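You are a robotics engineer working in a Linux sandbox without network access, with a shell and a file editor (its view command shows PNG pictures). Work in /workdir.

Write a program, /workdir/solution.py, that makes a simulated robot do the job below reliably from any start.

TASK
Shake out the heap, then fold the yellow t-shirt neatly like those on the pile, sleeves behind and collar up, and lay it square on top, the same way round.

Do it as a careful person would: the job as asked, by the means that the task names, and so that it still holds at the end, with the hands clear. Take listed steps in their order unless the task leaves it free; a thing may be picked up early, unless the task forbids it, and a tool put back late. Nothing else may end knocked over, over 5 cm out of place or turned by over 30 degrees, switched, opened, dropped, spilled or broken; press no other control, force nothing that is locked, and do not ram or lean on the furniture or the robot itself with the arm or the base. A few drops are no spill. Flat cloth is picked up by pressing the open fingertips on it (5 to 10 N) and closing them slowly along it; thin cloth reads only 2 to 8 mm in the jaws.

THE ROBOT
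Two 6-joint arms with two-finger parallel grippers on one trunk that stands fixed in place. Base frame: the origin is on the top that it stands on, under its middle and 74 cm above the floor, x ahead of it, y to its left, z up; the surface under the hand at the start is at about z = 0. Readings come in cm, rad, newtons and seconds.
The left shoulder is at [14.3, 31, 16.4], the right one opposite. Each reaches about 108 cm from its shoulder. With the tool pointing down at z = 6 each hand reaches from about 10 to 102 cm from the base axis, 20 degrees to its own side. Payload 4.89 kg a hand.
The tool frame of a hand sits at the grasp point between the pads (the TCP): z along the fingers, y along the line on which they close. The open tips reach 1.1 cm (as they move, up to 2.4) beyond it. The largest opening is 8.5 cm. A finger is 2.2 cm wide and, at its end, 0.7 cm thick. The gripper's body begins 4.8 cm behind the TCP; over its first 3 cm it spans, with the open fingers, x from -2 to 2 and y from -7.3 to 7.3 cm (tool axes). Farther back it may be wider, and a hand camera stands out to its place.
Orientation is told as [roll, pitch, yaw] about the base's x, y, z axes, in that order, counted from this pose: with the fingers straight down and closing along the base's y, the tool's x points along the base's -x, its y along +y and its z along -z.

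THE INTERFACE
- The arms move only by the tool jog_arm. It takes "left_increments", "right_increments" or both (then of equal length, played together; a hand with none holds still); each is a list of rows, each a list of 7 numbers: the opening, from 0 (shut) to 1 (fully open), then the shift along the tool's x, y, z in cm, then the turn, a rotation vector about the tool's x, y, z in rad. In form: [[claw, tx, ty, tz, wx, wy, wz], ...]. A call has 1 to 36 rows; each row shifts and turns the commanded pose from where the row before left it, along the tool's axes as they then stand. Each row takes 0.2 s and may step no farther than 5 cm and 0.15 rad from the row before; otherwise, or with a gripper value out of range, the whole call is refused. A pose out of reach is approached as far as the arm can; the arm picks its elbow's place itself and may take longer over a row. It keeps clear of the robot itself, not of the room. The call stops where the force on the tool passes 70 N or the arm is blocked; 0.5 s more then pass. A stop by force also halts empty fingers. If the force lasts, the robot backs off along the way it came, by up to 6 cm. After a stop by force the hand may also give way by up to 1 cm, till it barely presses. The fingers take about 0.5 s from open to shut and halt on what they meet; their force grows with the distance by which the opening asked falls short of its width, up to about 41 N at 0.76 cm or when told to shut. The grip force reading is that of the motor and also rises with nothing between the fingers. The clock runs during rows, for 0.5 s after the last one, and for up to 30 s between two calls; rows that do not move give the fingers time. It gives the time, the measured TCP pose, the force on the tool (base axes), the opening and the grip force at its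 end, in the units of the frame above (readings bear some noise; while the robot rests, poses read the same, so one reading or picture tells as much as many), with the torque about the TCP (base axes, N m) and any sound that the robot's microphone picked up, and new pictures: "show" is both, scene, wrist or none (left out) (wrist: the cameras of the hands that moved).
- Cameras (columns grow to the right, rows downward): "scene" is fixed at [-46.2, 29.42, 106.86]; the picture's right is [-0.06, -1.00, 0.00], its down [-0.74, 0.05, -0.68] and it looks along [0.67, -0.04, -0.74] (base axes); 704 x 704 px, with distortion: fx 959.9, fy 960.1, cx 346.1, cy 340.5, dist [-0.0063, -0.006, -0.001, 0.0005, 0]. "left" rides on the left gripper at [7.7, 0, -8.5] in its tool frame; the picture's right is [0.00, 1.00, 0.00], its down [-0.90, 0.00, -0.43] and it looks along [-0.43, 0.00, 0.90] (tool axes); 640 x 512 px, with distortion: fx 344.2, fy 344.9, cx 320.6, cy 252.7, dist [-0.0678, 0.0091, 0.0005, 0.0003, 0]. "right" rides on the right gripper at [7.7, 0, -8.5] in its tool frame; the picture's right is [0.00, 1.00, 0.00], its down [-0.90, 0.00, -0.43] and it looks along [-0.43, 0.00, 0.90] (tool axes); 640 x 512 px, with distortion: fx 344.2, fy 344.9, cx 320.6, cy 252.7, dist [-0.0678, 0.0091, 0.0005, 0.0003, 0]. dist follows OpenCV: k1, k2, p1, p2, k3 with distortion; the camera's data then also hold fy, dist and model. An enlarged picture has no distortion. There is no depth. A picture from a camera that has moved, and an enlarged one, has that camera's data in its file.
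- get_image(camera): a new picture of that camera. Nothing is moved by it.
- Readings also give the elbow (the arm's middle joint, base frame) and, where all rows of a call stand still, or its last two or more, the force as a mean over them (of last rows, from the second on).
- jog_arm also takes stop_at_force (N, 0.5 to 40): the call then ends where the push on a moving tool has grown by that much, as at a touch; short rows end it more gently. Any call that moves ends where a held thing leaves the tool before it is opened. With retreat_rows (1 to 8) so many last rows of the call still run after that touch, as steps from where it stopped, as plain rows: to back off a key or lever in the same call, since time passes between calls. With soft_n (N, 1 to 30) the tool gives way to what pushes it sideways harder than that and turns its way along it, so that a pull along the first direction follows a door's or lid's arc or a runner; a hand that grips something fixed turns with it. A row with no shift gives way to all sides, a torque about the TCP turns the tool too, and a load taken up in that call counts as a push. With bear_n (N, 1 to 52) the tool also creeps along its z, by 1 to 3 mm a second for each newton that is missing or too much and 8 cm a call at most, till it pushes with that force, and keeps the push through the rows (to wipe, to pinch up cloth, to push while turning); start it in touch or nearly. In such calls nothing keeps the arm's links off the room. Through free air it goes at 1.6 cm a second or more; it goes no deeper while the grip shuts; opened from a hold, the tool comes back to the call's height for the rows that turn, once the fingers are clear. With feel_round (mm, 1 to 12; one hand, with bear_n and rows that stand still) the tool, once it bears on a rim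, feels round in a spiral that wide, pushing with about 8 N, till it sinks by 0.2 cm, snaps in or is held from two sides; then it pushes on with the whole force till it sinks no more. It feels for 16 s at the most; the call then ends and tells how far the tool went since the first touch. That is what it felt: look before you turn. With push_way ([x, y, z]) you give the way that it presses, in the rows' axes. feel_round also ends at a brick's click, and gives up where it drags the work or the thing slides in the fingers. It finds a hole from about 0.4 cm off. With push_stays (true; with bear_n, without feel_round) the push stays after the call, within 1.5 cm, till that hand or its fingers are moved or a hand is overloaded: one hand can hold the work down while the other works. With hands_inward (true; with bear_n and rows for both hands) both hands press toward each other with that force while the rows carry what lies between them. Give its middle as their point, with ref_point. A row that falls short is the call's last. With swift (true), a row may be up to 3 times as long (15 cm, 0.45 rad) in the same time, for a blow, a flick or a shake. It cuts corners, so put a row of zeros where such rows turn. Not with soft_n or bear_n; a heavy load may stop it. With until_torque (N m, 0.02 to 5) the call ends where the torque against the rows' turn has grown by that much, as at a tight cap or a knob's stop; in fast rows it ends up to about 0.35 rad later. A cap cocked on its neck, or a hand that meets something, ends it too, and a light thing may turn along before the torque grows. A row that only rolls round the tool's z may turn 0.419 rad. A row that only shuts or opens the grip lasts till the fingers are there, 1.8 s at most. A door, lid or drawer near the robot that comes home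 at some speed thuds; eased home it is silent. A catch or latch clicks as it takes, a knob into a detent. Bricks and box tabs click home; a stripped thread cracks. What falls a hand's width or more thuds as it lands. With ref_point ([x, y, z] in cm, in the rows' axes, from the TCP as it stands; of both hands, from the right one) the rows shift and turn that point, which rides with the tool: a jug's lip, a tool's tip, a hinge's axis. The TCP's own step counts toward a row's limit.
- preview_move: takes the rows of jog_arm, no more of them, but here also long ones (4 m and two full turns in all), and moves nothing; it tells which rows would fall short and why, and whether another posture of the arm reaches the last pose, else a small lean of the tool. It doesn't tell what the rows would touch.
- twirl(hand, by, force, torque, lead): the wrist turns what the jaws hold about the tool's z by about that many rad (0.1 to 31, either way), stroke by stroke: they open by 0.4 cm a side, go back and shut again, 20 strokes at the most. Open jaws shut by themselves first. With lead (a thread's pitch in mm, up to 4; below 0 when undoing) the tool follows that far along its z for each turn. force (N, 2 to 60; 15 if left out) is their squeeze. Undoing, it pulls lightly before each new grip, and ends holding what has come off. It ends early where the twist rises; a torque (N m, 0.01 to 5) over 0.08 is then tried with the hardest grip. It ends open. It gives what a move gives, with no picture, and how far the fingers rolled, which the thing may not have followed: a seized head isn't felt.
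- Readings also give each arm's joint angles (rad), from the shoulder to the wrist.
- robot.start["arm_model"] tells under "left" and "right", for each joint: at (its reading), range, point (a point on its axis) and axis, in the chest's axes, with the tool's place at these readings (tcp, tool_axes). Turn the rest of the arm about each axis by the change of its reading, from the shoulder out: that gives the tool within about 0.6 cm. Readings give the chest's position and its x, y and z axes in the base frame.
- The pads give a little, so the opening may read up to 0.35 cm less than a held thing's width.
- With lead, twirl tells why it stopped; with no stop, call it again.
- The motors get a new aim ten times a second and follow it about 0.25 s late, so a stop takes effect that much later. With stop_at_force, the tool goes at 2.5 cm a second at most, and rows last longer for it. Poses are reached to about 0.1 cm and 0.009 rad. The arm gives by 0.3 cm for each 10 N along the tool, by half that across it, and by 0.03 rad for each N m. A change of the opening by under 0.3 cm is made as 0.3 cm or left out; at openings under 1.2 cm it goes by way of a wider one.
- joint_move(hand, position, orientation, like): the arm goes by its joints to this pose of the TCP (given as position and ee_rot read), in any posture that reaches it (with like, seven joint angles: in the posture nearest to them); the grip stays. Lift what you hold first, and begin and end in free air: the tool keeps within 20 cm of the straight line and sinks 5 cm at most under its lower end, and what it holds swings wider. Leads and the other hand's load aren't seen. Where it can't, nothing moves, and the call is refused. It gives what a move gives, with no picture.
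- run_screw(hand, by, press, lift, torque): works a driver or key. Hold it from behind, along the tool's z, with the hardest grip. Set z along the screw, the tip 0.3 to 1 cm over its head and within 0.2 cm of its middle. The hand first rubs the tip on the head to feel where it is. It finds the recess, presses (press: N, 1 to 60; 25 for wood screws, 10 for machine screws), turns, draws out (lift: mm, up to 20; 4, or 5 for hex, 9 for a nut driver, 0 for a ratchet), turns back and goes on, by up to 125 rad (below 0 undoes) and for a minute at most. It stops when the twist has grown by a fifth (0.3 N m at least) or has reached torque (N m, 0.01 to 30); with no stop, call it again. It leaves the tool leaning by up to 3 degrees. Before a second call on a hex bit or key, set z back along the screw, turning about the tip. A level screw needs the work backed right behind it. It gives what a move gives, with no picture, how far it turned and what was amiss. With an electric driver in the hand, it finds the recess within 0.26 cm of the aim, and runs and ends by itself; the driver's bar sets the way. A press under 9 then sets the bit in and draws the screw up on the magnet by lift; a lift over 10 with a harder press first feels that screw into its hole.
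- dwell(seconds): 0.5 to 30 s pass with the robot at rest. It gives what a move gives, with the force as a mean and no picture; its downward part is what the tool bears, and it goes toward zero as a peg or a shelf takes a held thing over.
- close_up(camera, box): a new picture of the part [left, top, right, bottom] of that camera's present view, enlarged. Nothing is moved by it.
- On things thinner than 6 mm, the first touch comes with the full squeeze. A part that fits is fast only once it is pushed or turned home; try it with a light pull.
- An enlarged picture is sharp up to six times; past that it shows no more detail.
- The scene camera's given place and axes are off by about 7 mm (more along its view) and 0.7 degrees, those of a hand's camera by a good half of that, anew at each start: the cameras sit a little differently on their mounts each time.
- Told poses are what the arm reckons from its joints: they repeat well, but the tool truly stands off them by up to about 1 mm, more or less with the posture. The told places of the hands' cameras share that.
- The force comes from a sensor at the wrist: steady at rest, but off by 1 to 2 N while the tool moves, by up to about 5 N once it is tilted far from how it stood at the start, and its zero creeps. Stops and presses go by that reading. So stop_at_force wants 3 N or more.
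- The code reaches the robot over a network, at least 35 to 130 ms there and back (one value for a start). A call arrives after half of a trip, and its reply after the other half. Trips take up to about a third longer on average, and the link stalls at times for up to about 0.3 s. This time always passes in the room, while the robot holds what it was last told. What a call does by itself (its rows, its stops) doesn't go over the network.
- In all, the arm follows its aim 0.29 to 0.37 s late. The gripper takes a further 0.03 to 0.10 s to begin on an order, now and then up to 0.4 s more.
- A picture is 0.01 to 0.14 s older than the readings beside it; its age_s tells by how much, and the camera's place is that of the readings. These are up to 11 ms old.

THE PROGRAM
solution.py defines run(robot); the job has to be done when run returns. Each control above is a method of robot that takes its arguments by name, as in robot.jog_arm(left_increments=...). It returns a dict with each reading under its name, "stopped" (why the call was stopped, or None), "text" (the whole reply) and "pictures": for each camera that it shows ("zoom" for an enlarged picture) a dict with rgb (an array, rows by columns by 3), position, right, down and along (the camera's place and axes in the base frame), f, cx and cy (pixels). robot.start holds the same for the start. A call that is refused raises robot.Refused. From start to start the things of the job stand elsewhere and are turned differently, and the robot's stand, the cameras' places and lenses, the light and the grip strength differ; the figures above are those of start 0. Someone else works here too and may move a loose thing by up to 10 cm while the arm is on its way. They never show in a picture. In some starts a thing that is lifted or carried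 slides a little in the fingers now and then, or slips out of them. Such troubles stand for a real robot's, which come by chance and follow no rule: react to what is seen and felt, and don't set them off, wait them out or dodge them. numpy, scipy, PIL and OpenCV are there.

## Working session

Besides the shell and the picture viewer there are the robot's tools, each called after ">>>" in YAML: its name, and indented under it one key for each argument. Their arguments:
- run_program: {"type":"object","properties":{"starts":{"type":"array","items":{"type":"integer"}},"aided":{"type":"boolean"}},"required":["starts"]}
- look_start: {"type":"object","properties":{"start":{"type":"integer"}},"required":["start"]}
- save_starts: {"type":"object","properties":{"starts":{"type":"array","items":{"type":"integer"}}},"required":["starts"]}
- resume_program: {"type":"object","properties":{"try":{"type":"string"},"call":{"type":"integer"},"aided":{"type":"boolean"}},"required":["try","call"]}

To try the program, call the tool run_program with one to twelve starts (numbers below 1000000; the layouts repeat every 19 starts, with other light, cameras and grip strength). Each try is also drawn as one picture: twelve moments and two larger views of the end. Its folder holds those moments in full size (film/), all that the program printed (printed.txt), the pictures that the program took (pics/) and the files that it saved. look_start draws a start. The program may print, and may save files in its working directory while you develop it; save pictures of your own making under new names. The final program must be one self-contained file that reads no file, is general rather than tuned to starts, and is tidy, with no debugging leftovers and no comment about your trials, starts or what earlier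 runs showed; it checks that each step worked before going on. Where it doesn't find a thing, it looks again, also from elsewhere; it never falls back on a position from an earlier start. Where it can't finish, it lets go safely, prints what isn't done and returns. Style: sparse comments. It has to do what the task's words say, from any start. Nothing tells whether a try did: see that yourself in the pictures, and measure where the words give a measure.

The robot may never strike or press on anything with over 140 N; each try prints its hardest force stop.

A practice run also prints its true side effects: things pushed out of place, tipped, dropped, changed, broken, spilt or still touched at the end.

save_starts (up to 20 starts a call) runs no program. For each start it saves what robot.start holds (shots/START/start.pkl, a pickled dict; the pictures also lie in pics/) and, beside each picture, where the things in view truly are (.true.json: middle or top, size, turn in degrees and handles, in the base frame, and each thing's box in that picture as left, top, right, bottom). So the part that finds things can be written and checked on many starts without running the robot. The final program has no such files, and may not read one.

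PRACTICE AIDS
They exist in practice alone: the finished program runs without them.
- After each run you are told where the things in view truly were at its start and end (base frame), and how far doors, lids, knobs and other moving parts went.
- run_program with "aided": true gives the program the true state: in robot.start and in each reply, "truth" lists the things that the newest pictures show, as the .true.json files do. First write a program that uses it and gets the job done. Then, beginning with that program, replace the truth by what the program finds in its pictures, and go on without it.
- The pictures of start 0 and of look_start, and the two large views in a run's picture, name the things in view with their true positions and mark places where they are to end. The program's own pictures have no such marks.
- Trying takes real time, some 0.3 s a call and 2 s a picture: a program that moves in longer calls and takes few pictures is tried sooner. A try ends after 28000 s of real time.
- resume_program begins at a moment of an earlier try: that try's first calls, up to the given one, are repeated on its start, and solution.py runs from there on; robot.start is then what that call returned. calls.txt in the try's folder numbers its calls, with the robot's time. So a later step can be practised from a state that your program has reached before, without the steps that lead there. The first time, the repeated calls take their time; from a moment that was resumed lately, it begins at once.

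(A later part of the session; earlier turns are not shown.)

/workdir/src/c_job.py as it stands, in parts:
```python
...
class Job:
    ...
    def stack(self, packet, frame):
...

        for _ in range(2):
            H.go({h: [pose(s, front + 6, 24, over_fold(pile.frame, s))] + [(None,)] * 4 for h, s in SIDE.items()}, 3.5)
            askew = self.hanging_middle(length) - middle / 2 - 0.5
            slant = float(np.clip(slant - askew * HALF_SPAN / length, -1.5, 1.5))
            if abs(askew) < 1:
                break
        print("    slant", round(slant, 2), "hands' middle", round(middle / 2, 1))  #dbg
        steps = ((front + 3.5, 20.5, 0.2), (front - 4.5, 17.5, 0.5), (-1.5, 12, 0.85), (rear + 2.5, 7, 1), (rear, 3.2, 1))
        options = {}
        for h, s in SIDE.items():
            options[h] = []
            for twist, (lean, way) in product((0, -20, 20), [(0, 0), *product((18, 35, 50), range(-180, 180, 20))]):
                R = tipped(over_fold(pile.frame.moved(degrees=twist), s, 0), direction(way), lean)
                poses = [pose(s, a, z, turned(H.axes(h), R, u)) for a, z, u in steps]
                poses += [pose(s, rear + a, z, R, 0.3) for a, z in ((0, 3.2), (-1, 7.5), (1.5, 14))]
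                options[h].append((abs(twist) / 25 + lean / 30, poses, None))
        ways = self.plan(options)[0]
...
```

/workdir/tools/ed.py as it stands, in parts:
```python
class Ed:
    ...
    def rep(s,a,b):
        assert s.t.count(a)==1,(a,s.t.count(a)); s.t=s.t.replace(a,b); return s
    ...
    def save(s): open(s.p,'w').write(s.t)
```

```bash
cd /workdir; cat src/b_see.py; cat tools/b.sh tools/dry.py
```

```text
# ---------------------------------------------------------------- seeing

def project(picture, points):
    d = np.asarray(points, float) - picture["position"]
    depth = np.maximum(d @ picture["along"], 1e-3)
    x, y = np.clip(d @ picture["right"] / depth, -2, 2), np.clip(d @ picture["down"] / depth, -2, 2)
    if picture.get("dist") is not None:
        k1, k2, p1, p2, k3 = picture["dist"]
        r = x * x + y * y
        gain = 1 + r * (k1 + r * (k2 + r * k3))
        x, y = x * gain + 2 * p1 * x * y + p2 * (r + 2 * x * x), y * gain + p1 * (r + 2 * y * y) + 2 * p2 * x * y
    return np.stack([picture["cx"] + picture["f"] * x, picture["cy"] + picture.get("fy", picture["f"]) * y], -1)


def tidy(mask, operation, radius):
    disk = cv2.getStructuringElement(cv2.MORPH_ELLIPSE, (2 * int(radius) + 1,) * 2)
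    return cv2.morphologyEx(mask.astype(np.uint8), operation, disk) > 0


def largest(mask):
    count, labels, stats, _ = cv2.connectedComponentsWithStats(mask.astype(np.uint8))
    return labels == 1 + np.argmax(stats[1:, cv2.CC_STAT_AREA]) if count > 1 else mask


def along(points, step):
    """Evenly spaced points on a line through the given ones."""
    points = np.asarray(points, float)
    run = np.r_[0, np.cumsum(np.linalg.norm(np.diff(points, axis=0), axis=1))]
    marks = np.linspace(0, run[-1], max(2, int(run[-1] / step) + 1))
    return np.stack([np.interp(marks, run, column) for column in points.T], -1)


class Frame:
    """Level coordinates (a, b): a along `axis` from `origin`, b to its left."""

    def __init__(self, origin, axis):
        self.origin, self.axis, self.side = np.asarray(origin, float), unit(axis), perp(unit(axis))

    def place(self, ab):
        return self.origin + np.asarray(ab, float) @ np.array([self.axis, self.side])

    def local(self, xy):
        return (np.asarray(xy) - self.origin) @ np.array([self.axis, self.side]).T

    def moved(self, a=0.0, b=0.0, degrees=0.0):
        return Frame(self.place((a, b)), direction(heading(self.axis) + degrees))


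class Plan:
    """A picture redrawn as a map of the level plane at height z; x runs up the map and y to its left."""
    SCALE = 6
    CORNER = vec(72, 85)
    SIZE = (80, 145)

    def __init__(self, picture, z, walls):
        self.picture, self.z, self.eye = picture, z, np.asarray(picture["position"])
        rows, columns = np.indices((self.SIZE[0] * self.SCALE, self.SIZE[1] * self.SCALE))
        self.xy = self.place(np.stack([columns, rows], -1))
        coarse = self.place(np.stack(np.meshgrid(*(np.arange(n) * self.SCALE + (self.SCALE - 1) / 2 for n in self.SIZE[::-1])), -1))
        uv = project(picture, np.dstack([coarse, np.full(self.SIZE, z)])).astype(np.float32)
        uv = cv2.resize(uv, None, fx=self.SCALE, fy=self.SCALE, interpolation=cv2.INTER_LINEAR)
        height, width = picture["rgb"].shape[:2]
        rgb = cv2.remap(np.ascontiguousarray(picture["rgb"]), uv[..., 0], uv[..., 1], cv2.INTER_LINEAR).astype(np.float32)
        self.seen = (uv[..., 0] > 1) & (uv[..., 0] < width - 2) & (uv[..., 1] > 1) & (uv[..., 1] < height - 2)
        self.table = self.seen & (self.xy[..., 0] > -4) & (self.xy < walls + 1).all(-1)
        smooth = cv2.GaussianBlur(rgb, (0, 0), 0.8) + 4
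        some = smooth[::4, ::4][self.table[::4, ::4]]
        plain = some[(some.min(-1) > 0.55 * some.max(-1)) & (some[:, 1] > 70)]
        self.colour = smooth / (np.median(plain, 0) if len(plain) > 50 else np.ones(3) * smooth.max()).astype(np.float32)

    def place(self, pixels):
        return self.CORNER - np.asarray(pixels, float)[..., ::-1] / self.SCALE

    def pixel(self, xy):
        return ((self.CORNER - np.asarray(xy)) * self.SCALE)[..., ::-1]

    def sample(self, image, xy):
        where = np.moveaxis(self.pixel(xy)[..., ::-1], -1, 0)
        return ndimage.map_coordinates(np.asarray(image, np.float32), where, order=1, mode="nearest")

    def raised(self, xy, z):
        """Where things that the plan shows at xy are if their height is z."""
        return self.eye[:2] + (xy - self.eye[:2]) * (self.eye[2] - z) / (self.eye[2] - self.z)

    def lowered(self, xy, z):
        return self.eye[:2] + (xy - self.eye[:2]) * (self.eye[2] - self.z) / (self.eye[2] - z)

    def yellow(self):
        red, green, blue = np.moveaxis(self.colour, -1, 0)
        return tidy(self.table & (blue < 0.55 * green) & (red < 1.6 * green) & (green > 0.14), cv2.MORPH_OPEN, 1)

    def cloth(self):
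        """The yellow shirt with its print, or None."""
        yellow = self.yellow()
        yellow &= largest(tidy(yellow, cv2.MORPH_CLOSE, self.SCALE))
        if yellow.sum() < 60 * self.SCALE ** 2:
            return None
        dark = (self.colour[..., 1] < 0.5) & tidy(yellow, cv2.MORPH_CLOSE, 3 * self.SCALE)
        whole = largest(tidy(yellow | dark, cv2.MORPH_CLOSE, 1))
        blots = tidy(dark & ~yellow, cv2.MORPH_OPEN, 0.6 * self.SCALE)
        return Shape(self, largest(tidy(yellow | blots, cv2.MORPH_CLOSE, 1) & whole), blots)

    def coloured(self):
        """The largest garment-sized patch of one strong colour other than the shirt's, or None."""
        tint = np.log(self.colour)
        tint -= tint.mean(-1, keepdims=True)
        strong = self.table & (np.linalg.norm(tint, axis=-1) > 0.3) & (self.colour.max(-1) > 0.25) & ~tidy(self.yellow(), cv2.MORPH_DILATE, 3)
        _, labels, stats, _ = cv2.connectedComponentsWithStats(tidy(strong, cv2.MORPH_OPEN, 2 * self.SCALE).astype(np.uint8))
        patch = largest((stats[:, 2:4].max(1) < 40 * self.SCALE)[labels])
        if patch.sum() < 60 * self.SCALE ** 2:
            return None
        hue = np.median(tint[patch], 0)
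        share = tint @ (hue / (hue @ hue))
        alike = self.table & (share > 0.5) & (np.linalg.norm(tint - share[..., None] * hue, axis=-1) < 0.3) & (self.colour.max(-1) > 0.2)
        return Shape(self, largest(tidy(alike & tidy(patch, cv2.MORPH_DILATE, self.SCALE), cv2.MORPH_OPEN, 3)))

    def walls(self):
        """Where the table ends ahead and to the left: at a dark joint, or else where the view ends."""
        light = np.where(self.seen & ~tidy(self.yellow(), cv2.MORPH_DILATE, 15), np.log(self.colour.mean(-1)), np.nan)[::-1, ::-1]
        x, y = self.xy[::-1, 0, 0], self.xy[0, ::-1, 1]
        ends = []
        for places, strip in ((x, light[:, (y > -25) & (y < 40)]), (y, light[(x > 22) & (x < 56)].T)):
            usable = (places > 45) & (np.isfinite(strip).mean(1) > 0.2)
            places, profile = places[usable], np.nanmedian(strip[usable], 1)
            depth = ndimage.grey_closing(profile, 3 * self.SCALE) - profile
            first = np.argmax(depth > 0.1)
            ends.append(places[first + np.argmax(depth[first:first + 9])] if depth.max() > 0.1 else places[-1])
        return vec(*ends)


class Shape:
    """A patch on a plan."""

    def __init__(self, plan, mask, blots=None):
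        contour = max(cv2.findContours(mask.astype(np.uint8), cv2.RETR_EXTERNAL, cv2.CHAIN_APPROX_NONE)[0], key=len)
        self.plan, self.mask = plan, cv2.fillPoly(np.zeros(mask.shape, np.uint8), [contour], 1) > 0
        edge = ndimage.gaussian_filter1d(plan.place(contour[:, 0]), 1.2, axis=0, mode="wrap")
        edge = edge[::1 if cv2.contourArea(edge.astype(np.float32), True) > 0 else -1]
        self.outline = along(np.vstack([edge, edge[:1]]), 0.25)[:-1]
        self.points = plan.xy[::2, ::2][self.mask[::2, ::2]]
        self.area, self.middle = self.mask.sum() / plan.SCALE ** 2, self.points.mean(0)
        self.blots = None if blots is None else plan.xy[blots & self.mask]
        self.whole = plan.sample(tidy(plan.seen, cv2.MORPH_ERODE, 3), self.outline).min() > 0.5
        inner, outer = (cv2.distanceTransform(m.astype(np.uint8), cv2.DIST_L2, 5) for m in (self.mask, ~self.mask))
        self.depth = (inner - outer) / plan.SCALE

    def inside(self, xy):
        """How far places lie within the outline."""
        return self.plan.sample(self.depth, xy)

    def nearest(self, xy):
        return self.outline[np.argmin(np.linalg.norm(self.outline - xy, axis=1))]

    def inward(self, xy, radius=4.0):
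        return unit(self.points[np.linalg.norm(self.points - xy, axis=1) < radius].mean(0) - xy)

    def farthest(self, way):
        return self.outline[np.argmax(self.outline @ way)]

    def sharpness(self, span=6):
        """How far the outline turns outward at each of its points."""
        before, after = unit(self.outline - np.roll(self.outline, span, 0)), unit(np.roll(self.outline, -span, 0) - self.outline)
        return np.arctan2(before[:, 0] * after[:, 1] - before[:, 1] * after[:, 0], (before * after).sum(1))

    def corners(self):
        sharpness = self.sharpness(10)
        return self.outline[(sharpness > 0.6) & (sharpness == ndimage.maximum_filter1d(sharpness, 25, mode="wrap"))]

    def corner(self, xy, radius):
        """Index of the sharpest point of the outline near a place."""
        off = np.linalg.norm(self.outline - xy, axis=1)
        return int(np.argmax(np.where(off < off.min() + radius, self.sharpness(), -9)))

    def fit(self, frame, model):
        """The frame, shifted and turned so that the model's points lie on the outline."""
        change = least_squares(lambda m: self.inside(frame.moved(*(m - 10)).place(model)), np.full(3, 10.0), loss="cauchy",
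                               f_scale=0.7, diff_step=0.01, x_scale=(1, 1, 3), max_nfev=15).x
        return frame.moved(*(change - 10))

    def misfit(self, frame, model):
        return np.abs(self.inside(frame.place(model))).mean()

    def match(self, model, first, second):
        """Misfit and frame of the best place, heading away from the robot, for a piece of outline between two corners."""
        span, frames = np.linalg.norm(second - first), []
        for i in range(0, len(self.outline), 2):
            ahead = np.roll(self.outline, -i, 0)[:int(6 * span)]
            j = np.argmax(np.linalg.norm(ahead - ahead[0], axis=1) > span)
            axis = direction(heading(ahead[j] - ahead[0]) - heading(second - first))
            frames.append(Frame(ahead[0], axis).moved(*-first))

        def misfit(frames):
            return np.sqrt((np.minimum(np.abs(self.inside(np.array([f.place(model) for f in frames]))), 2) ** 2).mean(1))

        frames = [f for f in frames if f.axis[0] > -0.2] or frames
        frames = [self.fit(frames[i], model) for i in np.argsort(misfit(frames))[:6]]
        blunt = np.maximum(0, 0.7 - self.sharpness())
        scores = misfit(frames) + [0.5 * sum(blunt[self.corner(f.place(p), 1.5)] for p in (first, second)) for f in frames]
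        return scores.min(), frames[np.argmin(scores)]


# ---------------------------------------------------------------- the shirt and the pile

# Half the outline of the flat shirt as (a, b): a down from the line of the neck points, b to the side.
NAPE, NECK, SHOULDER, CUFF, CUFF_END, ARMPIT, HEM = (np.array(p, float) for p in (
    (1.6, 0), (0, 5.5), (5.7, 15.4), (13.5, 26.2), (21.4, 20.2), (19, 17.2), (47, 17.2)))


def mirrored(ab, side):
    return np.asarray(ab) * (1, side)


def both_sides(ab):
    return np.vstack([ab, mirrored(ab, -1)])


COLLAR = both_sides(along([NAPE, (1.2, 3), NECK, NECK + 0.65 * (SHOULDER - NECK)], 0.7))
YOKE = both_sides(along([NAPE, (1.2, 3), NECK, SHOULDER], 0.7))
ARM = np.vstack([along([(0.9, 2.5), NECK, NECK + 0.3 * (SHOULDER - NECK)], 0.5),
                 along([NECK, SHOULDER, CUFF, CUFF + 0.7 * (CUFF_END - CUFF)], 1.0)])


def find_neck(shape):
    """The frame of the neck and the side of the sleeve that showed it (0 if the collar or the hem did); or None."""
    found = [(*shape.match(COLLAR, NECK, mirrored(NECK, -1)), 0),
             (*shape.match(ARM, CUFF, NECK), 1),
             (*shape.match(mirrored(ARM, -1), mirrored(NECK, -1), mirrored(CUFF, -1)), -1)]
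    print("    neck fits", [round(float(f[0]), 2) for f in found])  #dbg
    misfit, frame, side = min(found, key=lambda f: f[0])
    if misfit < 0.52:
        return frame, side
    hem = find_hem(shape)
    if not hem:
        return None
    frame = Frame((hem[1] + hem[-1]) / 2, -perp(hem[1] - hem[-1]))
    a, b = frame.local(shape.outline).T
    frame = shape.fit(frame.moved(a.min(), np.mean(flanks(shape, frame, [a.min() + 4]))), YOKE)
    print("    yoke", round(shape.misfit(frame, YOKE), 2))  #dbg
    return (frame, 0) if shape.misfit(frame, YOKE) < 0.7 else None


def find_shoulders(shape, frame, side):
    """Places on the shoulders, by side, found along the outline from the neck points, and their b; or None."""
    outline, sharpness = shape.outline, shape.sharpness()
    first = side or 1
    necks = {first: shape.corner(frame.place(mirrored(NECK, first)), 1.5)}
    ahead = (necks[first] + first * np.arange(70)) % len(outline)
    ahead = ahead[np.abs(np.linalg.norm(outline[ahead] - outline[ahead[0]], axis=1) - 2 * NECK[1]) < 2.2]
    if not len(ahead):
        return None
    necks[-first] = ahead[np.argmax(sharpness[ahead])]
    ways = {s: outline[(neck - s * np.arange(90)) % len(outline)] for s, neck in necks.items()}
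    # A shoulder close to the far edge may lie under its sleeve; then both are taken nearer to the neck.
    for reach in np.arange(9, 4, -0.5):
        ends = {s: way[np.argmax(np.linalg.norm(way - way[0], axis=1) > reach)] for s, way in ways.items()}
        if max(end[0] for end in ends.values()) < outline[:, 0].max() - 7.5:
            break
    return (ends, NECK[1] + 0.87 * reach) if 0.75 < np.linalg.norm(ends[1] - ends[-1]) / (2 * NECK[1] + 1.75 * reach) < 1.2 else None


def find_hem(shape):
    """The corners of a straight edge of the hem's length at the far side, by side; or None."""
    ends = {s: shape.farthest(vec(1, 0.8 * s)) for s in (1, -1)}
    straight = np.abs(shape.inside(np.linspace(ends[1], ends[-1], 9))).max() < 2.5
    return ends if straight and shape.area > 1000 and -9 < np.linalg.norm(ends[1] - ends[-1]) - 2 * HEM[1] < 4 else None


def flanks(shape, frame, stations):
    """The b of the right and the left edge at these values of a."""
    a, b = frame.local(shape.outline).T
    near = np.abs(a - np.reshape(stations, (-1, 1))) < 0.5
    return np.where(near, b, 99).min(1), np.where(near, b, -99).max(1)


def lies_flat(shape, frame):
    """The frame of the whole shirt if its body lies spread out, or None. The sleeves may be turned under."""
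    stations = np.arange(25, 43.0)
    frame = shape.fit(frame, COLLAR)
    for _ in range(2):
        frame = frame.moved(degrees=np.degrees(np.median(np.mean(flanks(shape, frame, stations), 0) / stations)))
    right, left = flanks(shape, frame, stations)
    a, b = frame.local(shape.outline).T
    hem = a[(a > 30) & (np.abs(b) < 13)]
    print("    flat? widths", (left - right)[::4].round(1), "middles", ((left + right) / 2)[::4].round(1), "collar %.2f" % np.abs(shape.inside(frame.place(COLLAR))).mean(), "hem", np.percentile(hem, [0, 100]).round(1) if len(hem) else None, "sleeves", b.min().round(1), b.max().round(1), frame.origin.round(1), round(heading(frame.axis), 1))  #dbg
    wide = (left - right > 2 * HEM[1] - stations / 9).all() and np.abs(left + right).max() < 2.4
    long = len(hem) and hem.min() > HEM[0] - 2.5 and np.ptp(hem) < 2.5
    return frame if wide and long and shape.misfit(frame, COLLAR) < 0.8 else None


def height_of(above, aside):
    """The height of a flat top that two shapes show, from the edge that is turned away from the second view."""
    normals = -unit(np.roll(aside.outline, -4, 0) - np.roll(aside.outline, 4, 0)) @ np.array([[0, 1], [-1, 0]])
    edge = aside.outline[normals @ unit(above.plan.eye[:2] - aside.plan.eye[:2]) > 0.7]
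    heights = np.arange(1, 16, 0.1)
    return heights[np.argmin([np.median(np.abs(above.inside(above.plan.lowered(aside.plan.raised(edge, z), z)))) for z in heights])]


class Pile:
    """The top shirt of the pile: its frame (from the middle towards the collar), length, width and height."""

    RIM = 0.5  # the rounded, shaded edge that the colour patch leaves out

    def __init__(self, shape):
        middle, _, angle = cv2.minAreaRect(shape.outline.astype(np.float32))
        frames = [Frame(middle, direction(angle + turn)) for turn in (0, 90, 180, 270)]
        frame = max(frames, key=lambda f: self.collar_likeness(shape, f))
        for _ in range(2):
            a, b = frame.local(shape.outline).T
            flank = (a > 0.8 * a.min()) & (a < 0.55 * a.max())
            sides = [theilslopes(b[flank & (s * b > 0)], a[flank & (s * b > 0)])[:2] for s in (1, -1)]
            slope, shift = np.mean(sides, 0)
            rear, front = np.median(a[(a < 0) & (np.abs(b) < 0.7 * b.max())]), np.percentile(a, 98.5)
            frame = frame.moved((rear + front) / 2, shift, np.degrees(slope))
        self.frame, self.shape, self.top = frame, shape, shape.plan.z + 1.5 * self.RIM
        self.length, self.width = front - rear + 2 * self.RIM, sides[0][1] - sides[1][1] + 2 * self.RIM

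    @staticmethod
    def collar_likeness(shape, frame):
        """How clearly a dark seam runs in an arc at this end."""
        light, front = np.log(shape.plan.colour.mean(-1)), np.percentile(frame.local(shape.outline)[:, 0], 90)
        arc = np.array([direction(degrees) for degrees in range(120, 241, 5)])
        centres = np.array(list(product(front + np.arange(-2, 2, 0.25), np.arange(-1.5, 1.6, 0.5))))[:, None]
        inner, seam, outer = (shape.plan.sample(light, frame.place(centres + radius * arc)) for radius in (5.4, 6.3, 7.2))
        return np.median(np.minimum(inner, outer) - seam, axis=1).max()

    def outside(self, points):
        """Distance of points in space from the pile."""
        beyond = np.abs(self.frame.local(points[..., :2])) - vec(self.length, self.width) / 2
        beyond = np.concatenate([beyond, points[..., 2:] - self.top], -1)
        return np.linalg.norm(np.maximum(beyond, 0), axis=-1) + np.minimum(beyond.max(-1), 0)
#!/bin/bash
cd /workdir; tools/mk.sh src/a_motion.py src/b_see.py src/dbg.py src/c_job.py
"""dry.py starts... : runs solution.py on a kinematic stand-in with an idealised shirt."""
import sys,os,pickle,json,glob,time,io,contextlib,traceback; sys.path.insert(0,'/workdir/tools')
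from fake import *
S=module(); os.makedirs('/tmp/fk',exist_ok=True); os.chdir('/tmp/fk'); S.keep=lambda *a:None; S.note=lambda *a:None
WALL={**{k:55.5 for k in (7,9,10,11,12,13,14,17,18)},**{k:65.3 for k in (1,3,4,5,6,8,15,16)},0:75,2:75}
GUESS={5:((26,-28),-15),7:((15,-21.4),-7),9:((20,-28),-25)}
def layout(s):
    T={t['name']:t for f in glob.glob(f'/workdir/shots/{s}/pics/*.true.json') for t in json.load(open(f))['things']}
    b=T.get('folded blue t-shirt'); c,d=(b['centre'][:2],b['yaw']+90) if b else GUESS[s]
    return np.array(T['yellow t-shirt']['centre'][:2]),S.Frame(c,S.direction(d))
Y=(160,120,25); BW=float(os.environ.get('BW',20))
half=np.array([S.NAPE,(1.2,3),S.NECK,S.SHOULDER,S.CUFF,S.CUFF_END,S.ARMPIT,S.HEM-(2,0)]); full=np.vstack([half,half[::-1]*(1,-1)])
def one(s):
    heap,PF=layout(s); st=dict(cloth=[heap+9*S.direction(a) for a in range(0,360,20)],z=5,n=0)
    def draw(F):
        w=WALL[s]; out=[([(63.7,-90),(64.3,-90),(64.3,90),(63.7,90)],0,(100,90,80)),([(0,w-.3),(70,w-.3),(70,w+.3),(0,w+.3)],0,(100,90,80))]
        out.append((PF.place([(-12.2,-10.75),(10,-10.75),(12.2,-5.5),(11,0),(12.2,5.5),(10,10.75),(-12.2,10.75)]),6.2,(50,75,130)))
        out.append((PF.place([(11.5,0)+r*S.direction(a) for r,A in ((6,range(100,261,10)),(6.6,range(260,99,-10))) for a in A]),6.2,(40,60,104)))
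        return out+[(st['cloth'],st['z'],Y)]
    F=Fake(S,s,draw); J=S.Job
    class T(J):
        def shake(self,hands,d):
            J.shake(self,hands,d)
            if len(hands)==1: st['pending']=hands[0]
        def view(self,hand,z=0.6):
            h=st.pop('pending',None)
            if h:
                E=self.hands.position(h)[:2] if self.hands.claw[h]==0 else np.array([51,-16.]); st['n']+=1
                w=S.unit(np.array([2,-48.]) if E[1]>10 else np.array([-7,48.])); G=S.Frame(E,w)
                st['cloth']=G.place([(0,2),(10,9),(26,11),(27,0),(26,-11),(10,-9),(0,-2)] if st['n']==1 else [(0,1),(35,10),(50,-2),(35,-10),(0,-1)] if st['n']==2 else [(0,1),(25,10),(40,5),(53,7),(51,-8),(30,-10),(0,-1)]); st['z']=1
            return J.view(self,hand,z)
        def lay_across(self):
            J.lay_across(self); L,R=[(self.hands.position(h)+2.4*self.hands.axes(h)[:,2])[:2] for h in S.HANDS]
            G=S.Frame(L+(0,2),S.direction(S.heading(R-L)-S.heading(S.mirrored(S.HEM,-1)-S.CUFF))).moved(*-S.CUFF)
            st['cloth']=G.place(np.vstack([half[:5],[S.mirrored(S.HEM,-1)],half[6::-1]*(1,-1)]))
        def lay_by_shoulders(self,*a):
            r=J.lay_by_shoulders(self,*a); st['G']=S.Frame((11.5,self.lane),S.direction(0)); ab=st['ab']=S.along(np.vstack([full,full[:1]]),.3); ab[ab[:,0]>44.9,0]=47; ab[:,1]=np.clip(ab[:,1],-BW,BW); st['cloth']=st['G'].place(ab); return r
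        def lay_by_hem(self,*a):
            J.lay_by_hem(self,*a); st['G']=S.Frame((14.5,self.lane),S.direction(0)); ab=st['ab']=S.along(np.vstack([full,full[:1]]),.3); ab[ab[:,0]>44.9,0]=46.5; ab[:,1]=np.clip(ab[:,1],-BW,BW); st['cloth']=st['G'].place(ab)
        def fold_side(self,sh,fr,s_):
            r=J.fold_side(self,sh,fr,s_); ab=st["ab"]=S.along(st["ab"],.3); ab[:,1]=s_*np.minimum(s_*ab[:,1],10.5-0.078*ab[:,0]); st["cloth"]=st["G"].place(ab); return r
        def look(self,z=.6):
            if z==2: st['ab'][:,0]=np.minimum(st['ab'][:,0],22.5); st['cloth']=st['G'].place(st['ab']); st['z']=2
            return J.look(self,z)
        def hanging_middle(self,l): st["hm"]=st.get("hm",-2.0)+1; return st["hm"]
        def check_stack(self,*a):
            st['cloth']=PF.place([(-12,-10.5),(12,-10.5),(12,10.5),(-12,10.5)]); st['z']=8; return J.check_stack(self,*a)
    for name in 'survey take_heap pass_on lay_across lay_by_shoulders lay_by_hem fold_side fold_up stack check_stack'.split():
        def wrapd(f,name=name):
            def g(self,*a,**k): print(f'@{F.st["time_s"]:.0f} {name}'); return f(self,*a,**k)
            return g
        setattr(T,name,wrapd(getattr(T,name)))
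    S.Job=T; t=time.time()
    try: S.run(F)
    except Exception: traceback.print_exc(file=sys.stdout)
    finally: S.Job=J
    print('lane',round(st['G'].origin[1],1) if 'G' in st else None,'time',round(F.st['time_s']),'cpu',round(time.time()-t))
quiet='-q' in sys.argv
for s in [int(a) for a in sys.argv[1:] if a!='-q']:
    print('=====',s); buf=io.StringIO()
    with contextlib.redirect_stdout(buf): one(s)
    at=''
    for l in buf.getvalue().splitlines():
        if not quiet: print(l); continue
        if l.startswith('@'): at=l; continue
        if 'choose' in l and float(l.split()[2])>0.9 and float(l.split()[4])<6: continue
        if l.startswith('    ') and 'choose' not in l and 'File' not in l: continue
        print(at,l)
```

```bash
cd /workdir; python tools/dry.py 9 | tail -25
```

```text
    line 10.8 sleeve [19.9 19.9 19.9 19.9]
    left [24.9 37.3] [-0. 15. -4.] [36. 12.  5.]
    right [55.9 34.6] [  0. -21.  16.] [ 38. -28.  -0.]
    side 1 edge [-1.3 -1.3 -1.3 -1.3 -1.3 -1.4 -1.4 -1.5 -1.4 -1.5 -1.4 -1.5 -1.4] bulge 0.2 hem 47.0 [11.5 18.4] -0.1
@104 fold_up
    choose: room 2.6 cost 1.8
    left [56.3 24.8] [-24. -25.  11.]
    right [56.3 12.3] [ 24. -25. -11.]
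    choose: room 1.7 cost 2.2
    land [array([-12.,  29.,  -6.]), array([ 10., -15.,  -3.])]
    packet a [ 0.2 22.5] b [-9.4  9.6] nose [np.float64(22.5), np.float64(22.5)] hem 46.5 station 44.8
@116 stack
    choose: room 3.4 cost 0.0
pile [ 19.9 -28. ] -25.0 [25.2 22.5  6.8]
    choose: room 3.5 cost 0.0
    wedge [array([-33., -10., -84.]), array([ 33., -10.,  83.])]
    slant 0.69 hands' middle 0.1
    choose: room 0.7 cost 5.5
    place [array([  -3.,  -35., -114.]), array([-44.,  26.,  54.])]
  tight -1.4 (-1.4, 'right', 'ownfore', 'cam', 7)
@139 check_stack
    choose: room 3.4 cost 0.0
    edges off (rear, right / front, left) [[0.8, 0.8], [-0.6, -0.9]] fill 1.0 print 0
The yellow shirt lies folded on the pile.
lane 18.5 time 143 cpu 10
```

```bash
cd /workdir; python - <<'E'
import sys; sys.path.insert(0,'tools')
from ed import Ed
e=Ed('c_job.py')
e.rep("""        steps = ((front + 3.5, 20.5, 0.2), (front - 4.5, 17.5, 0.5), (-1.5, 12, 0.85), (rear + 2.5, 7, 1), (rear, 3.2, 1))
""","""        steps = ((front + 3.5, 20.5, 0.2), (front - 0.5, 19, 0.35), (front - 4.5, 17.5, 0.5), (front / 2 - 3, 14.7, 0.68),
                 (-1.5, 12, 0.85), (rear + 2.5, 7, 1), (rear, 3.2, 1))
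""")
e.save()
E
tools/b.sh; python tools/dry.py -q 9 5 7 0 13 | grep -v "^@[0-9]* [a-z_]* *pile\|walls"
```

```text
===== 9
@91 fold_side     choose: room 0.9 cost 3.2
@116 stack     choose: room 0.7 cost 7.4
@116 stack   tight 0.6 (0.6, 'right', 'ownfore', 'cam', 7)
@116 stack   tight 0.9 (0.9, 'right', 'own', 'tips', 2)
@139 check_stack The yellow shirt lies folded on the pile.
@139 check_stack lane 18.5 time 143 cpu 10
===== 5
@92 fold_side     choose: room 0.9 cost 3.2
@139 check_stack The yellow shirt lies folded on the pile.
@139 check_stack lane 18.5 time 143 cpu 10
===== 7
@78 fold_side   tight 1.0 (1.0, 'left', 'wall', 'el', 6)
@78 fold_side   tight travel 1.0 (1.0, 'left', 'wall', 'el', 0)
@92 fold_side     choose: room 0.9 cost 3.2
@139 check_stack The yellow shirt lies folded on the pile.
@139 check_stack lane 18.5 time 142 cpu 9
===== 0
@79 fold_side     choose: room 0.7 cost 3.6
@79 fold_side   tight 0.6 (0.7, 'left', 'joint/reach', 0)
@140 check_stack The yellow shirt lies folded on the pile.
@140 check_stack lane 24.0 time 144 cpu 9
===== 13
@94 fold_side     choose: room 0.9 cost 3.2
@141 check_stack The yellow shirt lies folded on the pile.
@141 check_stack lane 18.5 time 144 cpu 9
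```

>>> run_program:
  starts: [76,77,78,79,80,81,82,83,84,85,86,87]
  aided: true

```text
start 76: the program ran to its end; ended at 440 s after 176 calls; force stops 0; side effects: none; picture: runs/035_start76/film.png
truly, at the start (base frame, cm): yellow t-shirt middle [27.6, 47.9, 3.5], its own corners (two of the hem, then the upper outer ends) [[19.7, 49.9, 0.2], [27.5, 50.3, 0.1], [27.3, 37.9, 0.1], [23.0, 56.2, 0.3]], the middle of its top edge [35.7, 41.1, 0.2], 17% lying open; folded blue t-shirt middle [22.9, -15.4, 5.2], turned -59.0 degrees; folded red t-shirt middle [23.5, -15.9, 3.1], turned -58.0 degrees; folded grey t-shirt middle [23.7, -15.1, 1.0], turned -61.0 degrees
truly, at the end (base frame, cm): yellow t-shirt middle [49.9, 11.0, 0.9], its own corners (two of the hem, then the upper outer ends) [[56.6, 41.3, 0.7], [38.0, 24.6, 0.8], [46.6, -10.9, 0.4], [33.1, 18.0, 0.6]], the middle of its top edge [45.8, -7.4, 0.9], 47% lying open; folded blue t-shirt middle [22.9, -15.4, 5.2], turned -59.0 degrees; folded red t-shirt middle [23.5, -15.9, 3.1], turned -58.0 degrees; folded grey t-shirt middle [23.7, -15.1, 1.0], turned -61.0 degrees
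.8, -1.1] w0.43 r[44.0, -13.3, 49.9] F[-0.8, 3.8, 0.6] w0.52
    choose: room 2.4 cost 0.0
[5460|353] across l[53.4, 40.6, 3.5] F[-0.3, -5.4, -0.7] w0.43 r[53.4, -9.4, 3.6] F[-2.4, 2.1, 3.2] w0.52
  v16_look area 786
    truth H [[53.1, 41.7, 0.8], [37.1, 24.6, 0.6]] S [[45.2, -10.1, 0.1], [33.3, 17.1, 0.2]] N [46.1, -7.3, 1.5] open 0.46 top 3.7
    neck fits [1.01, 0.8, 0.71]
    pairs [([[53.4, 41.2], [44.2, -10.1]], np.float64(52.2))]
    choose: room 2.6 cost 1.7
[5615|372] pinched l[54.6, 39.5, 2.7] F[2.9, 0.8, 10.3] w0.72 r[46.2, -8.6, 2.7] F[0.7, -0.9, 8.0] w0.79
stopped: stopped in row 7 (right hand): the force on the tool changed by as much as was asked; the commanded pose now lies on the row's line, as far along as t
[5677|379] taut l[44.7, 37.6, 49.6] F[0.3, -3.7, -1.2] w0.49 r[44.1, -16.3, 49.9] F[-0.6, 4.4, 0.3] w0.52
    choose: room 2.4 cost 0.0
[5745|384] across l[53.5, 40.5, 3.6] F[-0.1, -6.3, -0.2] w0.49 r[53.4, -12.3, 3.6] F[-2.4, 4.4, 2.2] w0.49
  v17_look area 638
    truth H [[51.7, 43.1, 2.2], [38.6, 22.4, 1.0]] S [[55.6, -10.9, 2.8], [39.7, 12.2, 0.6]] N [56.3, -6.9, 3.2] open 0.38 top 4.1
    neck fits [1.06, 0.84, 0.73]
    pairs []
    choose: room 2.5 cost 1.0
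[5844|397] pinched l[53.4, 41.2, 2.6] F[-1.7, -1.8, 8.1] w0.52 r[38.0, -21.9, 38.0] F[0.0, 1.0, 0.1] w4.28
[5975|409] laid l[47.1, 37.0, 3.5] F[-0.4, -1.0, 0.9] w0.49 r[38.0, -21.9, 38.0] F[0.0, 0.7, 0.0] w4.28
  v18_line area 458
    truth H [[44.4, 37.2, 3.6], [49.6, 21.0, 0.1]] S [[49.7, -12.8, 0.1], [43.6, 6.6, 0.2]] N [47.4, -8.7, 0.2] open 0.29 top 4.0
    choose: room 1.9 cost 1.2
[6139|422] pinched l[47.0, 37.1, 3.6] F[-0.4, -1.3, 1.1] w0.49 r[54.6, -10.5, 3.1] F[-2.3, -0.7, 8.2] w0.68
    length 48.6
stopped: stopped in row 6 (right hand): the force on the tool changed by as much as was asked; the commanded pose now lies on the row's line, as far along as t
[6212|429] taut l[44.2, 37.3, 49.9] F[-0.3, -4.6, -1.2] w0.49 r[44.1, -15.2, 50.0] F[-0.8, 4.5, -0.2] w0.68
    choose: room 2.4 cost 0.0
[6284|435] across l[53.5, 40.8, 3.5] F[-0.3, -6.9, 0.1] w0.49 r[53.3, -11.0, 3.6] F[-2.6, 3.2, 4.8] w0.68
  v19_look area 798
    truth H [[56.6, 41.3, 0.7], [38.0, 24.6, 0.8]] S [[46.6, -10.9, 0.4], [33.1, 18.0, 0.6]] N [45.8, -7.4, 0.9] open 0.47 top 3.9
    neck fits [0.46, 0.33, 0.68]
Trying again: enough
[6318|440] trouble l[42.0, 22.9, 50.0] F[-0.5, 0.9, 0.9] w8.51 r[38.0, -22.0, 38.1] F[0.3, 0.9, 0.3] w4.28
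Not done: the shirt is not folded on the pile, because enough

start 77: the program ran to its end; ended at 345 s after 161 calls; force stops 0; side effects: none; picture: runs/035_start77/film.png
truly, at the start (base frame, cm): yellow t-shirt middle [30.3, 27.9, 3.5], its own corners (two of the hem, then the upper outer ends) [[22.6, 30.3, 0.2], [30.4, 30.2, 0.1], [29.4, 17.9, 0.1], [26.3, 36.4, 0.3]], the middle of its top edge [38.0, 20.5, 0.2], 17% lying open
truly, at the end (base frame, cm): yellow t-shirt middle [16.7, -18.0, 7.7], its own corners (two of the hem, then the upper outer ends) [[27.0, -13.6, 6.6], [27.1, -20.9, 7.5], [22.4, -26.6, 7.6], [17.1, -7.8, 6.4]], the middle of its top edge [29.9, -16.3, 6.5], 28% lying open; folded blue t-shirt middle [18.0, -17.6, 5.2], turned -82.0 degrees; folded red t-shirt middle [18.7, -17.7, 3.1], turned -81.0 degrees; folded grey t-shirt middle [19.2, -17.0, 1.0], turned -83.0 degrees
.7], [35.9, -5.1, 14.9]]
    slant -0.79 hands' middle -0.4
    choose: room 1.9 cost 2.1
    place [array([-23., -27., -76.]), array([-1., 18., 98.])]
[4194|288] carried l[10.6, -10.9, 12.1] F[0.6, -0.4, 0.5] w0.73 r[9.9, -25.7, 12.5] F[0.8, 0.2, 1.0] w0.68
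    choose: room 5.1 cost 0.0
  v18_end area 475
    truth H [[27.0, -13.6, 6.6], [27.1, -20.9, 7.5]] S [[22.4, -26.6, 7.7], [17.1, -7.8, 6.4]] N [29.9, -16.3, 6.5] open 0.27 top 10.5 box [[5.6, -9.4, 8.6], [6.6, -27.6, 8.0], [29.2, -26.7, 7.2], [29.3, -9.1, 8.8]]
    edges off (rear, right / front, left) [[-1.3, -0.1], [1.0, -0.6]] fill 0.87 print 43
Trying again: forced
[4230|295] trouble l[31.9, 31.9, 58.1] F[-0.4, -0.7, -0.2] w4.25 r[23.4, -17.7, 42.0] F[-0.9, 0.0, 1.3] w8.51
  v19_look area 624
    truth H [[27.0, -13.6, 6.6], [27.1, -20.9, 7.5]] S [[22.4, -26.6, 7.6], [17.1, -7.8, 6.4]] N [29.9, -16.3, 6.5] open 0.27 top 10.5 box [[5.6, -9.4, 8.7], [6.4, -27.9, 7.1], [29.2, -26.7, 7.2], [29.3, -9.1, 8.8]]
    neck fits [0.72, 0.65, 0.61]
    pairs []
    choose: room 2.6 cost 0.0
  v20_heap area 577
    truth H [[27.0, -13.6, 6.6], [27.1, -20.9, 7.5]] S [[22.4, -26.6, 7.6], [17.1, -7.8, 6.4]] N [29.9, -16.3, 6.5] open 0.27 top 10.5 box [[5.6, -9.4, 8.7], [6.3, -27.9, 7.3], [29.2, -26.7, 7.2], [29.3, -9.1, 8.8]]
  v21_look area 539
    truth H [[27.0, -13.6, 6.6], [27.1, -20.9, 7.5]] S [[22.4, -26.6, 7.6], [17.1, -7.8, 6.4]] N [29.9, -16.3, 6.5] open 0.27 top 10.5 box [[5.6, -9.4, 8.7], [6.4, -27.9, 7.1], [29.2, -26.7, 7.2], [29.3, -9.1, 8.8]]
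    choose: room 5.2 cost 0.0
  v22_heap area 576
    truth H [[27.0, -13.6, 6.6], [27.1, -20.9, 7.5]] S [[22.4, -26.6, 7.6], [17.1, -7.8, 6.4]] N [29.9, -16.3, 6.5] open 0.28 top 10.5 box [[5.6, -9.4, 8.7], [6.3, -27.9, 7.3], [29.2, -26.7, 7.2], [29.3, -9.1, 8.8]]
[4525|324] top l[32.0, 32.1, 58.0] F[0.3, -0.3, -0.6] w4.31 r[16.5, -20.6, 16.4] F[-0.6, 0.2, 0.5] w0.0
    choose: room 1.7 cost 1.1
[4534|330] pinched l[32.0, 32.1, 58.0] F[0.1, -0.3, -0.2] w4.31 r[16.6, -20.6, 12.0] F[-1.0, 0.1, 0.8] w0.0
[4550|337] pinched l[32.0, 32.1, 58.0] F[0.2, -0.3, 0.0] w4.31 r[16.6, -20.6, 11.6] F[-1.3, 0.4, 0.7] w0.0
[4562|343] pinched l[32.0, 32.1, 58.0] F[0.2, -0.2, 0.1] w4.31 r[16.5, -20.5, 12.0] F[-0.7, 0.0, 0.9] w0.0
Trying again: the fingers did not catch the cloth
[4564|345] trouble l[32.0, 32.1, 58.0] F[0.1, -0.3, -0.2] w4.31 r[16.6, -20.6, 14.0] F[-0.6, 0.3, 0.4] w4.31
Not done: the shirt is not folded on the pile, because the fingers did not catch the cloth

start 78: the program ran to its end; ended at 434 s after 162 calls; force stops 0; side effects: none; picture: runs/035_start78/film.png
truly, at the start (base frame, cm): yellow t-shirt middle [31.6, 47.7, 3.5], its own corners (two of the hem, then the upper outer ends) [[23.6, 47.1, 0.2], [30.9, 49.9, 0.1], [34.5, 38.1, 0.1], [24.7, 54.2, 0.3]], the middle of its top edge [41.5, 43.7, 0.2], 17% lying open; folded blue t-shirt middle [22.6, -14.1, 5.2], turned -117.0 degrees; folded red t-shirt middle [22.5, -14.6, 3.1], turned -116.0 degrees; folded grey t-shirt middle [23.2, -14.1, 1.0], turned -118.0 degrees
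truly, at the end (base frame, cm): yellow t-shirt middle [36.0, 22.0, 0.5], its own corners (two of the hem, then the upper outer ends) [[61.1, 39.7, 0.9], [60.9, 6.8, 0.9], [28.7, 3.5, 0.1], [24.0, 43.5, 2.1]], the middle of its top edge [14.8, 21.4, 0.3], 88% lying open; folded blue t-shirt middle [22.6, -14.1, 5.2], turned -117.0 degrees; folded red t-shirt middle [22.5, -14.6, 3.1], turned -116.0 degrees; folded grey t-shirt middle [23.2, -14.1, 1.0], turned -118.0 degrees
6] F[-0.8, 2.7, 1.7] w0.53
  v14_look area 475
    truth H [[52.1, 43.4, 0.2], [42.5, 14.0, 0.9]] S [[46.7, -8.8, 2.0], [52.9, 9.2, 4.8]] N [52.5, -6.4, 2.1] open 0.29 top 4.8
    pairs []
    choose: room 1.9 cost 1.2
[5072|332] pinched l[52.4, 41.1, 2.6] F[0.7, -1.1, 5.5] w0.55 r[37.9, -22.0, 37.9] F[0.3, 0.0, 0.1] w4.2
[5168|343] laid l[47.0, 36.9, 3.4] F[-0.3, -1.5, 1.1] w0.53 r[37.9, -22.0, 37.9] F[0.0, -0.1, -0.3] w4.2
  v15_line area 493
    truth H [[45.6, 37.5, 0.9], [46.6, 12.5, 0.1]] S [[54.7, -10.6, 0.1], [55.4, 14.1, 1.4]] N [50.3, -6.2, 0.2] open 0.31 top 4.3
    choose: room 4.3 cost 0.2
[5296|356] pinched l[47.1, 36.8, 3.4] F[0.2, -1.4, 0.7] w0.53 r[45.8, -11.4, 2.8] F[-0.6, 0.9, 8.0] w0.68
    length 48.3
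[5382|363] taut l[43.9, 38.2, 50.0] F[-0.1, -4.2, -0.1] w0.55 r[44.0, -16.6, 50.0] F[0.6, 3.4, -0.1] w0.65
    choose: room 2.3 cost 0.0
[5477|369] across l[54.2, 41.4, 3.5] F[0.0, -3.9, 0.0] w0.35 r[54.3, -12.8, 3.6] F[0.4, 3.0, 0.7] w0.68
  v16_look area 790
    truth H [[57.6, 41.2, 0.2], [41.1, 14.5, 1.5]] S [[51.2, -10.7, 0.7], [34.7, 16.9, 0.3]] N [48.2, -7.7, 0.2] open 0.45 top 4.1
    neck fits [0.44, 0.22, 0.69]
    choose: room 0.8 cost 4.8
  tight travel 0.9 (0.9, 'right', 'ownfore', 'cam', 4)
  tight 0.7 (0.7, 'right', 'rail', 'cam', 2)
[5634|388] pinched l[43.4, 1.3, 2.8] F[2.4, 0.2, 11.9] w0.47 r[55.2, -12.7, 2.8] F[-0.2, 1.8, 7.2] w0.25
[5743|399] carried l[19.1, 32.5, 3.5] F[-0.8, -0.7, 2.2] w0.25 r[19.2, 14.6, 3.4] F[-0.5, -0.4, 0.1] w0.25
  v17_look area 1450
    truth H [[59.3, 43.4, 2.5], [59.6, 14.7, 1.1]] S [[27.1, 7.4, 0.4], [26.5, 33.1, 0.1]] N [13.8, 24.3, 0.2] open 0.79 top 3.6
    neck fits [0.32, 0.77, 0.93]
    flat? widths [32.4 32.6 32.6 32.1 31.7] middles [ 0.2  0.1  0.  -0.2 -0.3] collar 0.53 hem [45.8 48.5] sleeves -19.3 16.5 [12.9 25. ] 6.6
    choose: room 2.0 cost 2.0
[5893|417] pinched l[57.1, 42.2, 2.8] F[0.6, -0.6, 4.5] w0.2 r[57.6, 17.2, 2.7] F[0.8, -1.3, 10.4] w0.53
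  tight -1.0 (-1.0, 'left', 'ownfore', 'cam', 3)
[6010|427] carried l[58.1, 37.8, 3.7] F[0.4, -1.3, 0.8] w0.2 r[58.0, 9.4, 3.5] F[0.4, -0.2, 0.7] w0.35
  v18_look area 1593
    truth H [[61.1, 39.7, 0.9], [60.9, 6.8, 0.9]] S [[28.7, 3.5, 0.1], [24.0, 43.5, 2.1]] N [14.8, 21.4, 0.3] open 0.88 top 3.0
    neck fits [1.1, 0.84, 0.85]
    yoke 0.71
Trying again: enough
[6035|433] trouble l[42.0, 22.8, 50.1] F[-0.5, -0.5, 0.7] w8.53 r[38.0, -22.0, 38.1] F[-0.6, -0.1, -0.3] w4.25
Not done: the shirt is not folded on the pile, because enough

start 79: the program ran to its end; ended at 202 s after 88 calls; force stops 0; side effects: none; picture: runs/035_start79/film.png
truly, at the start (base frame, cm): yellow t-shirt middle [29.4, 35.9, 3.5], its own corners (two of the hem, then the upper outer ends) [[21.8, 33.0, 0.2], [28.1, 37.8, 0.1], [34.9, 27.5, 0.1], [20.9, 40.1, 0.3]], the middle of its top edge [40.0, 34.8, 0.2], 17% lying open; folded blue t-shirt middle [28.7, -20.3, 5.2], turned -113.0 degrees; folded red t-shirt middle [28.6, -21.0, 3.1], turned -112.0 degrees; folded grey t-shirt middle [29.3, -20.5, 1.0], turned -115.0 degrees
truly, at the end (base frame, cm): yellow t-shirt middle [29.5, -20.8, 7.5], its own corners (two of the hem, then the upper outer ends) [[39.4, -20.3, 6.9], [37.2, -27.9, 7.1], [27.4, -31.1, 7.3], [35.1, -23.8, 6.7]], the middle of its top edge [39.9, -26.7, 4.8], 30% lying open; folded blue t-shirt middle [28.6, -20.3, 5.2], turned -113.0 degrees; folded red t-shirt middle [28.6, -21.0, 3.1], turned -112.0 degrees; folded grey t-shirt middle [29.3, -20.5, 1.0], turned -115.0 degrees
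57.7, 13.5, 2.1]] S [[21.9, 8.0, 1.7], [23.6, 17.2, 2.1]] N [11.6, 18.2, 0.2] open 0.49 top 4.9
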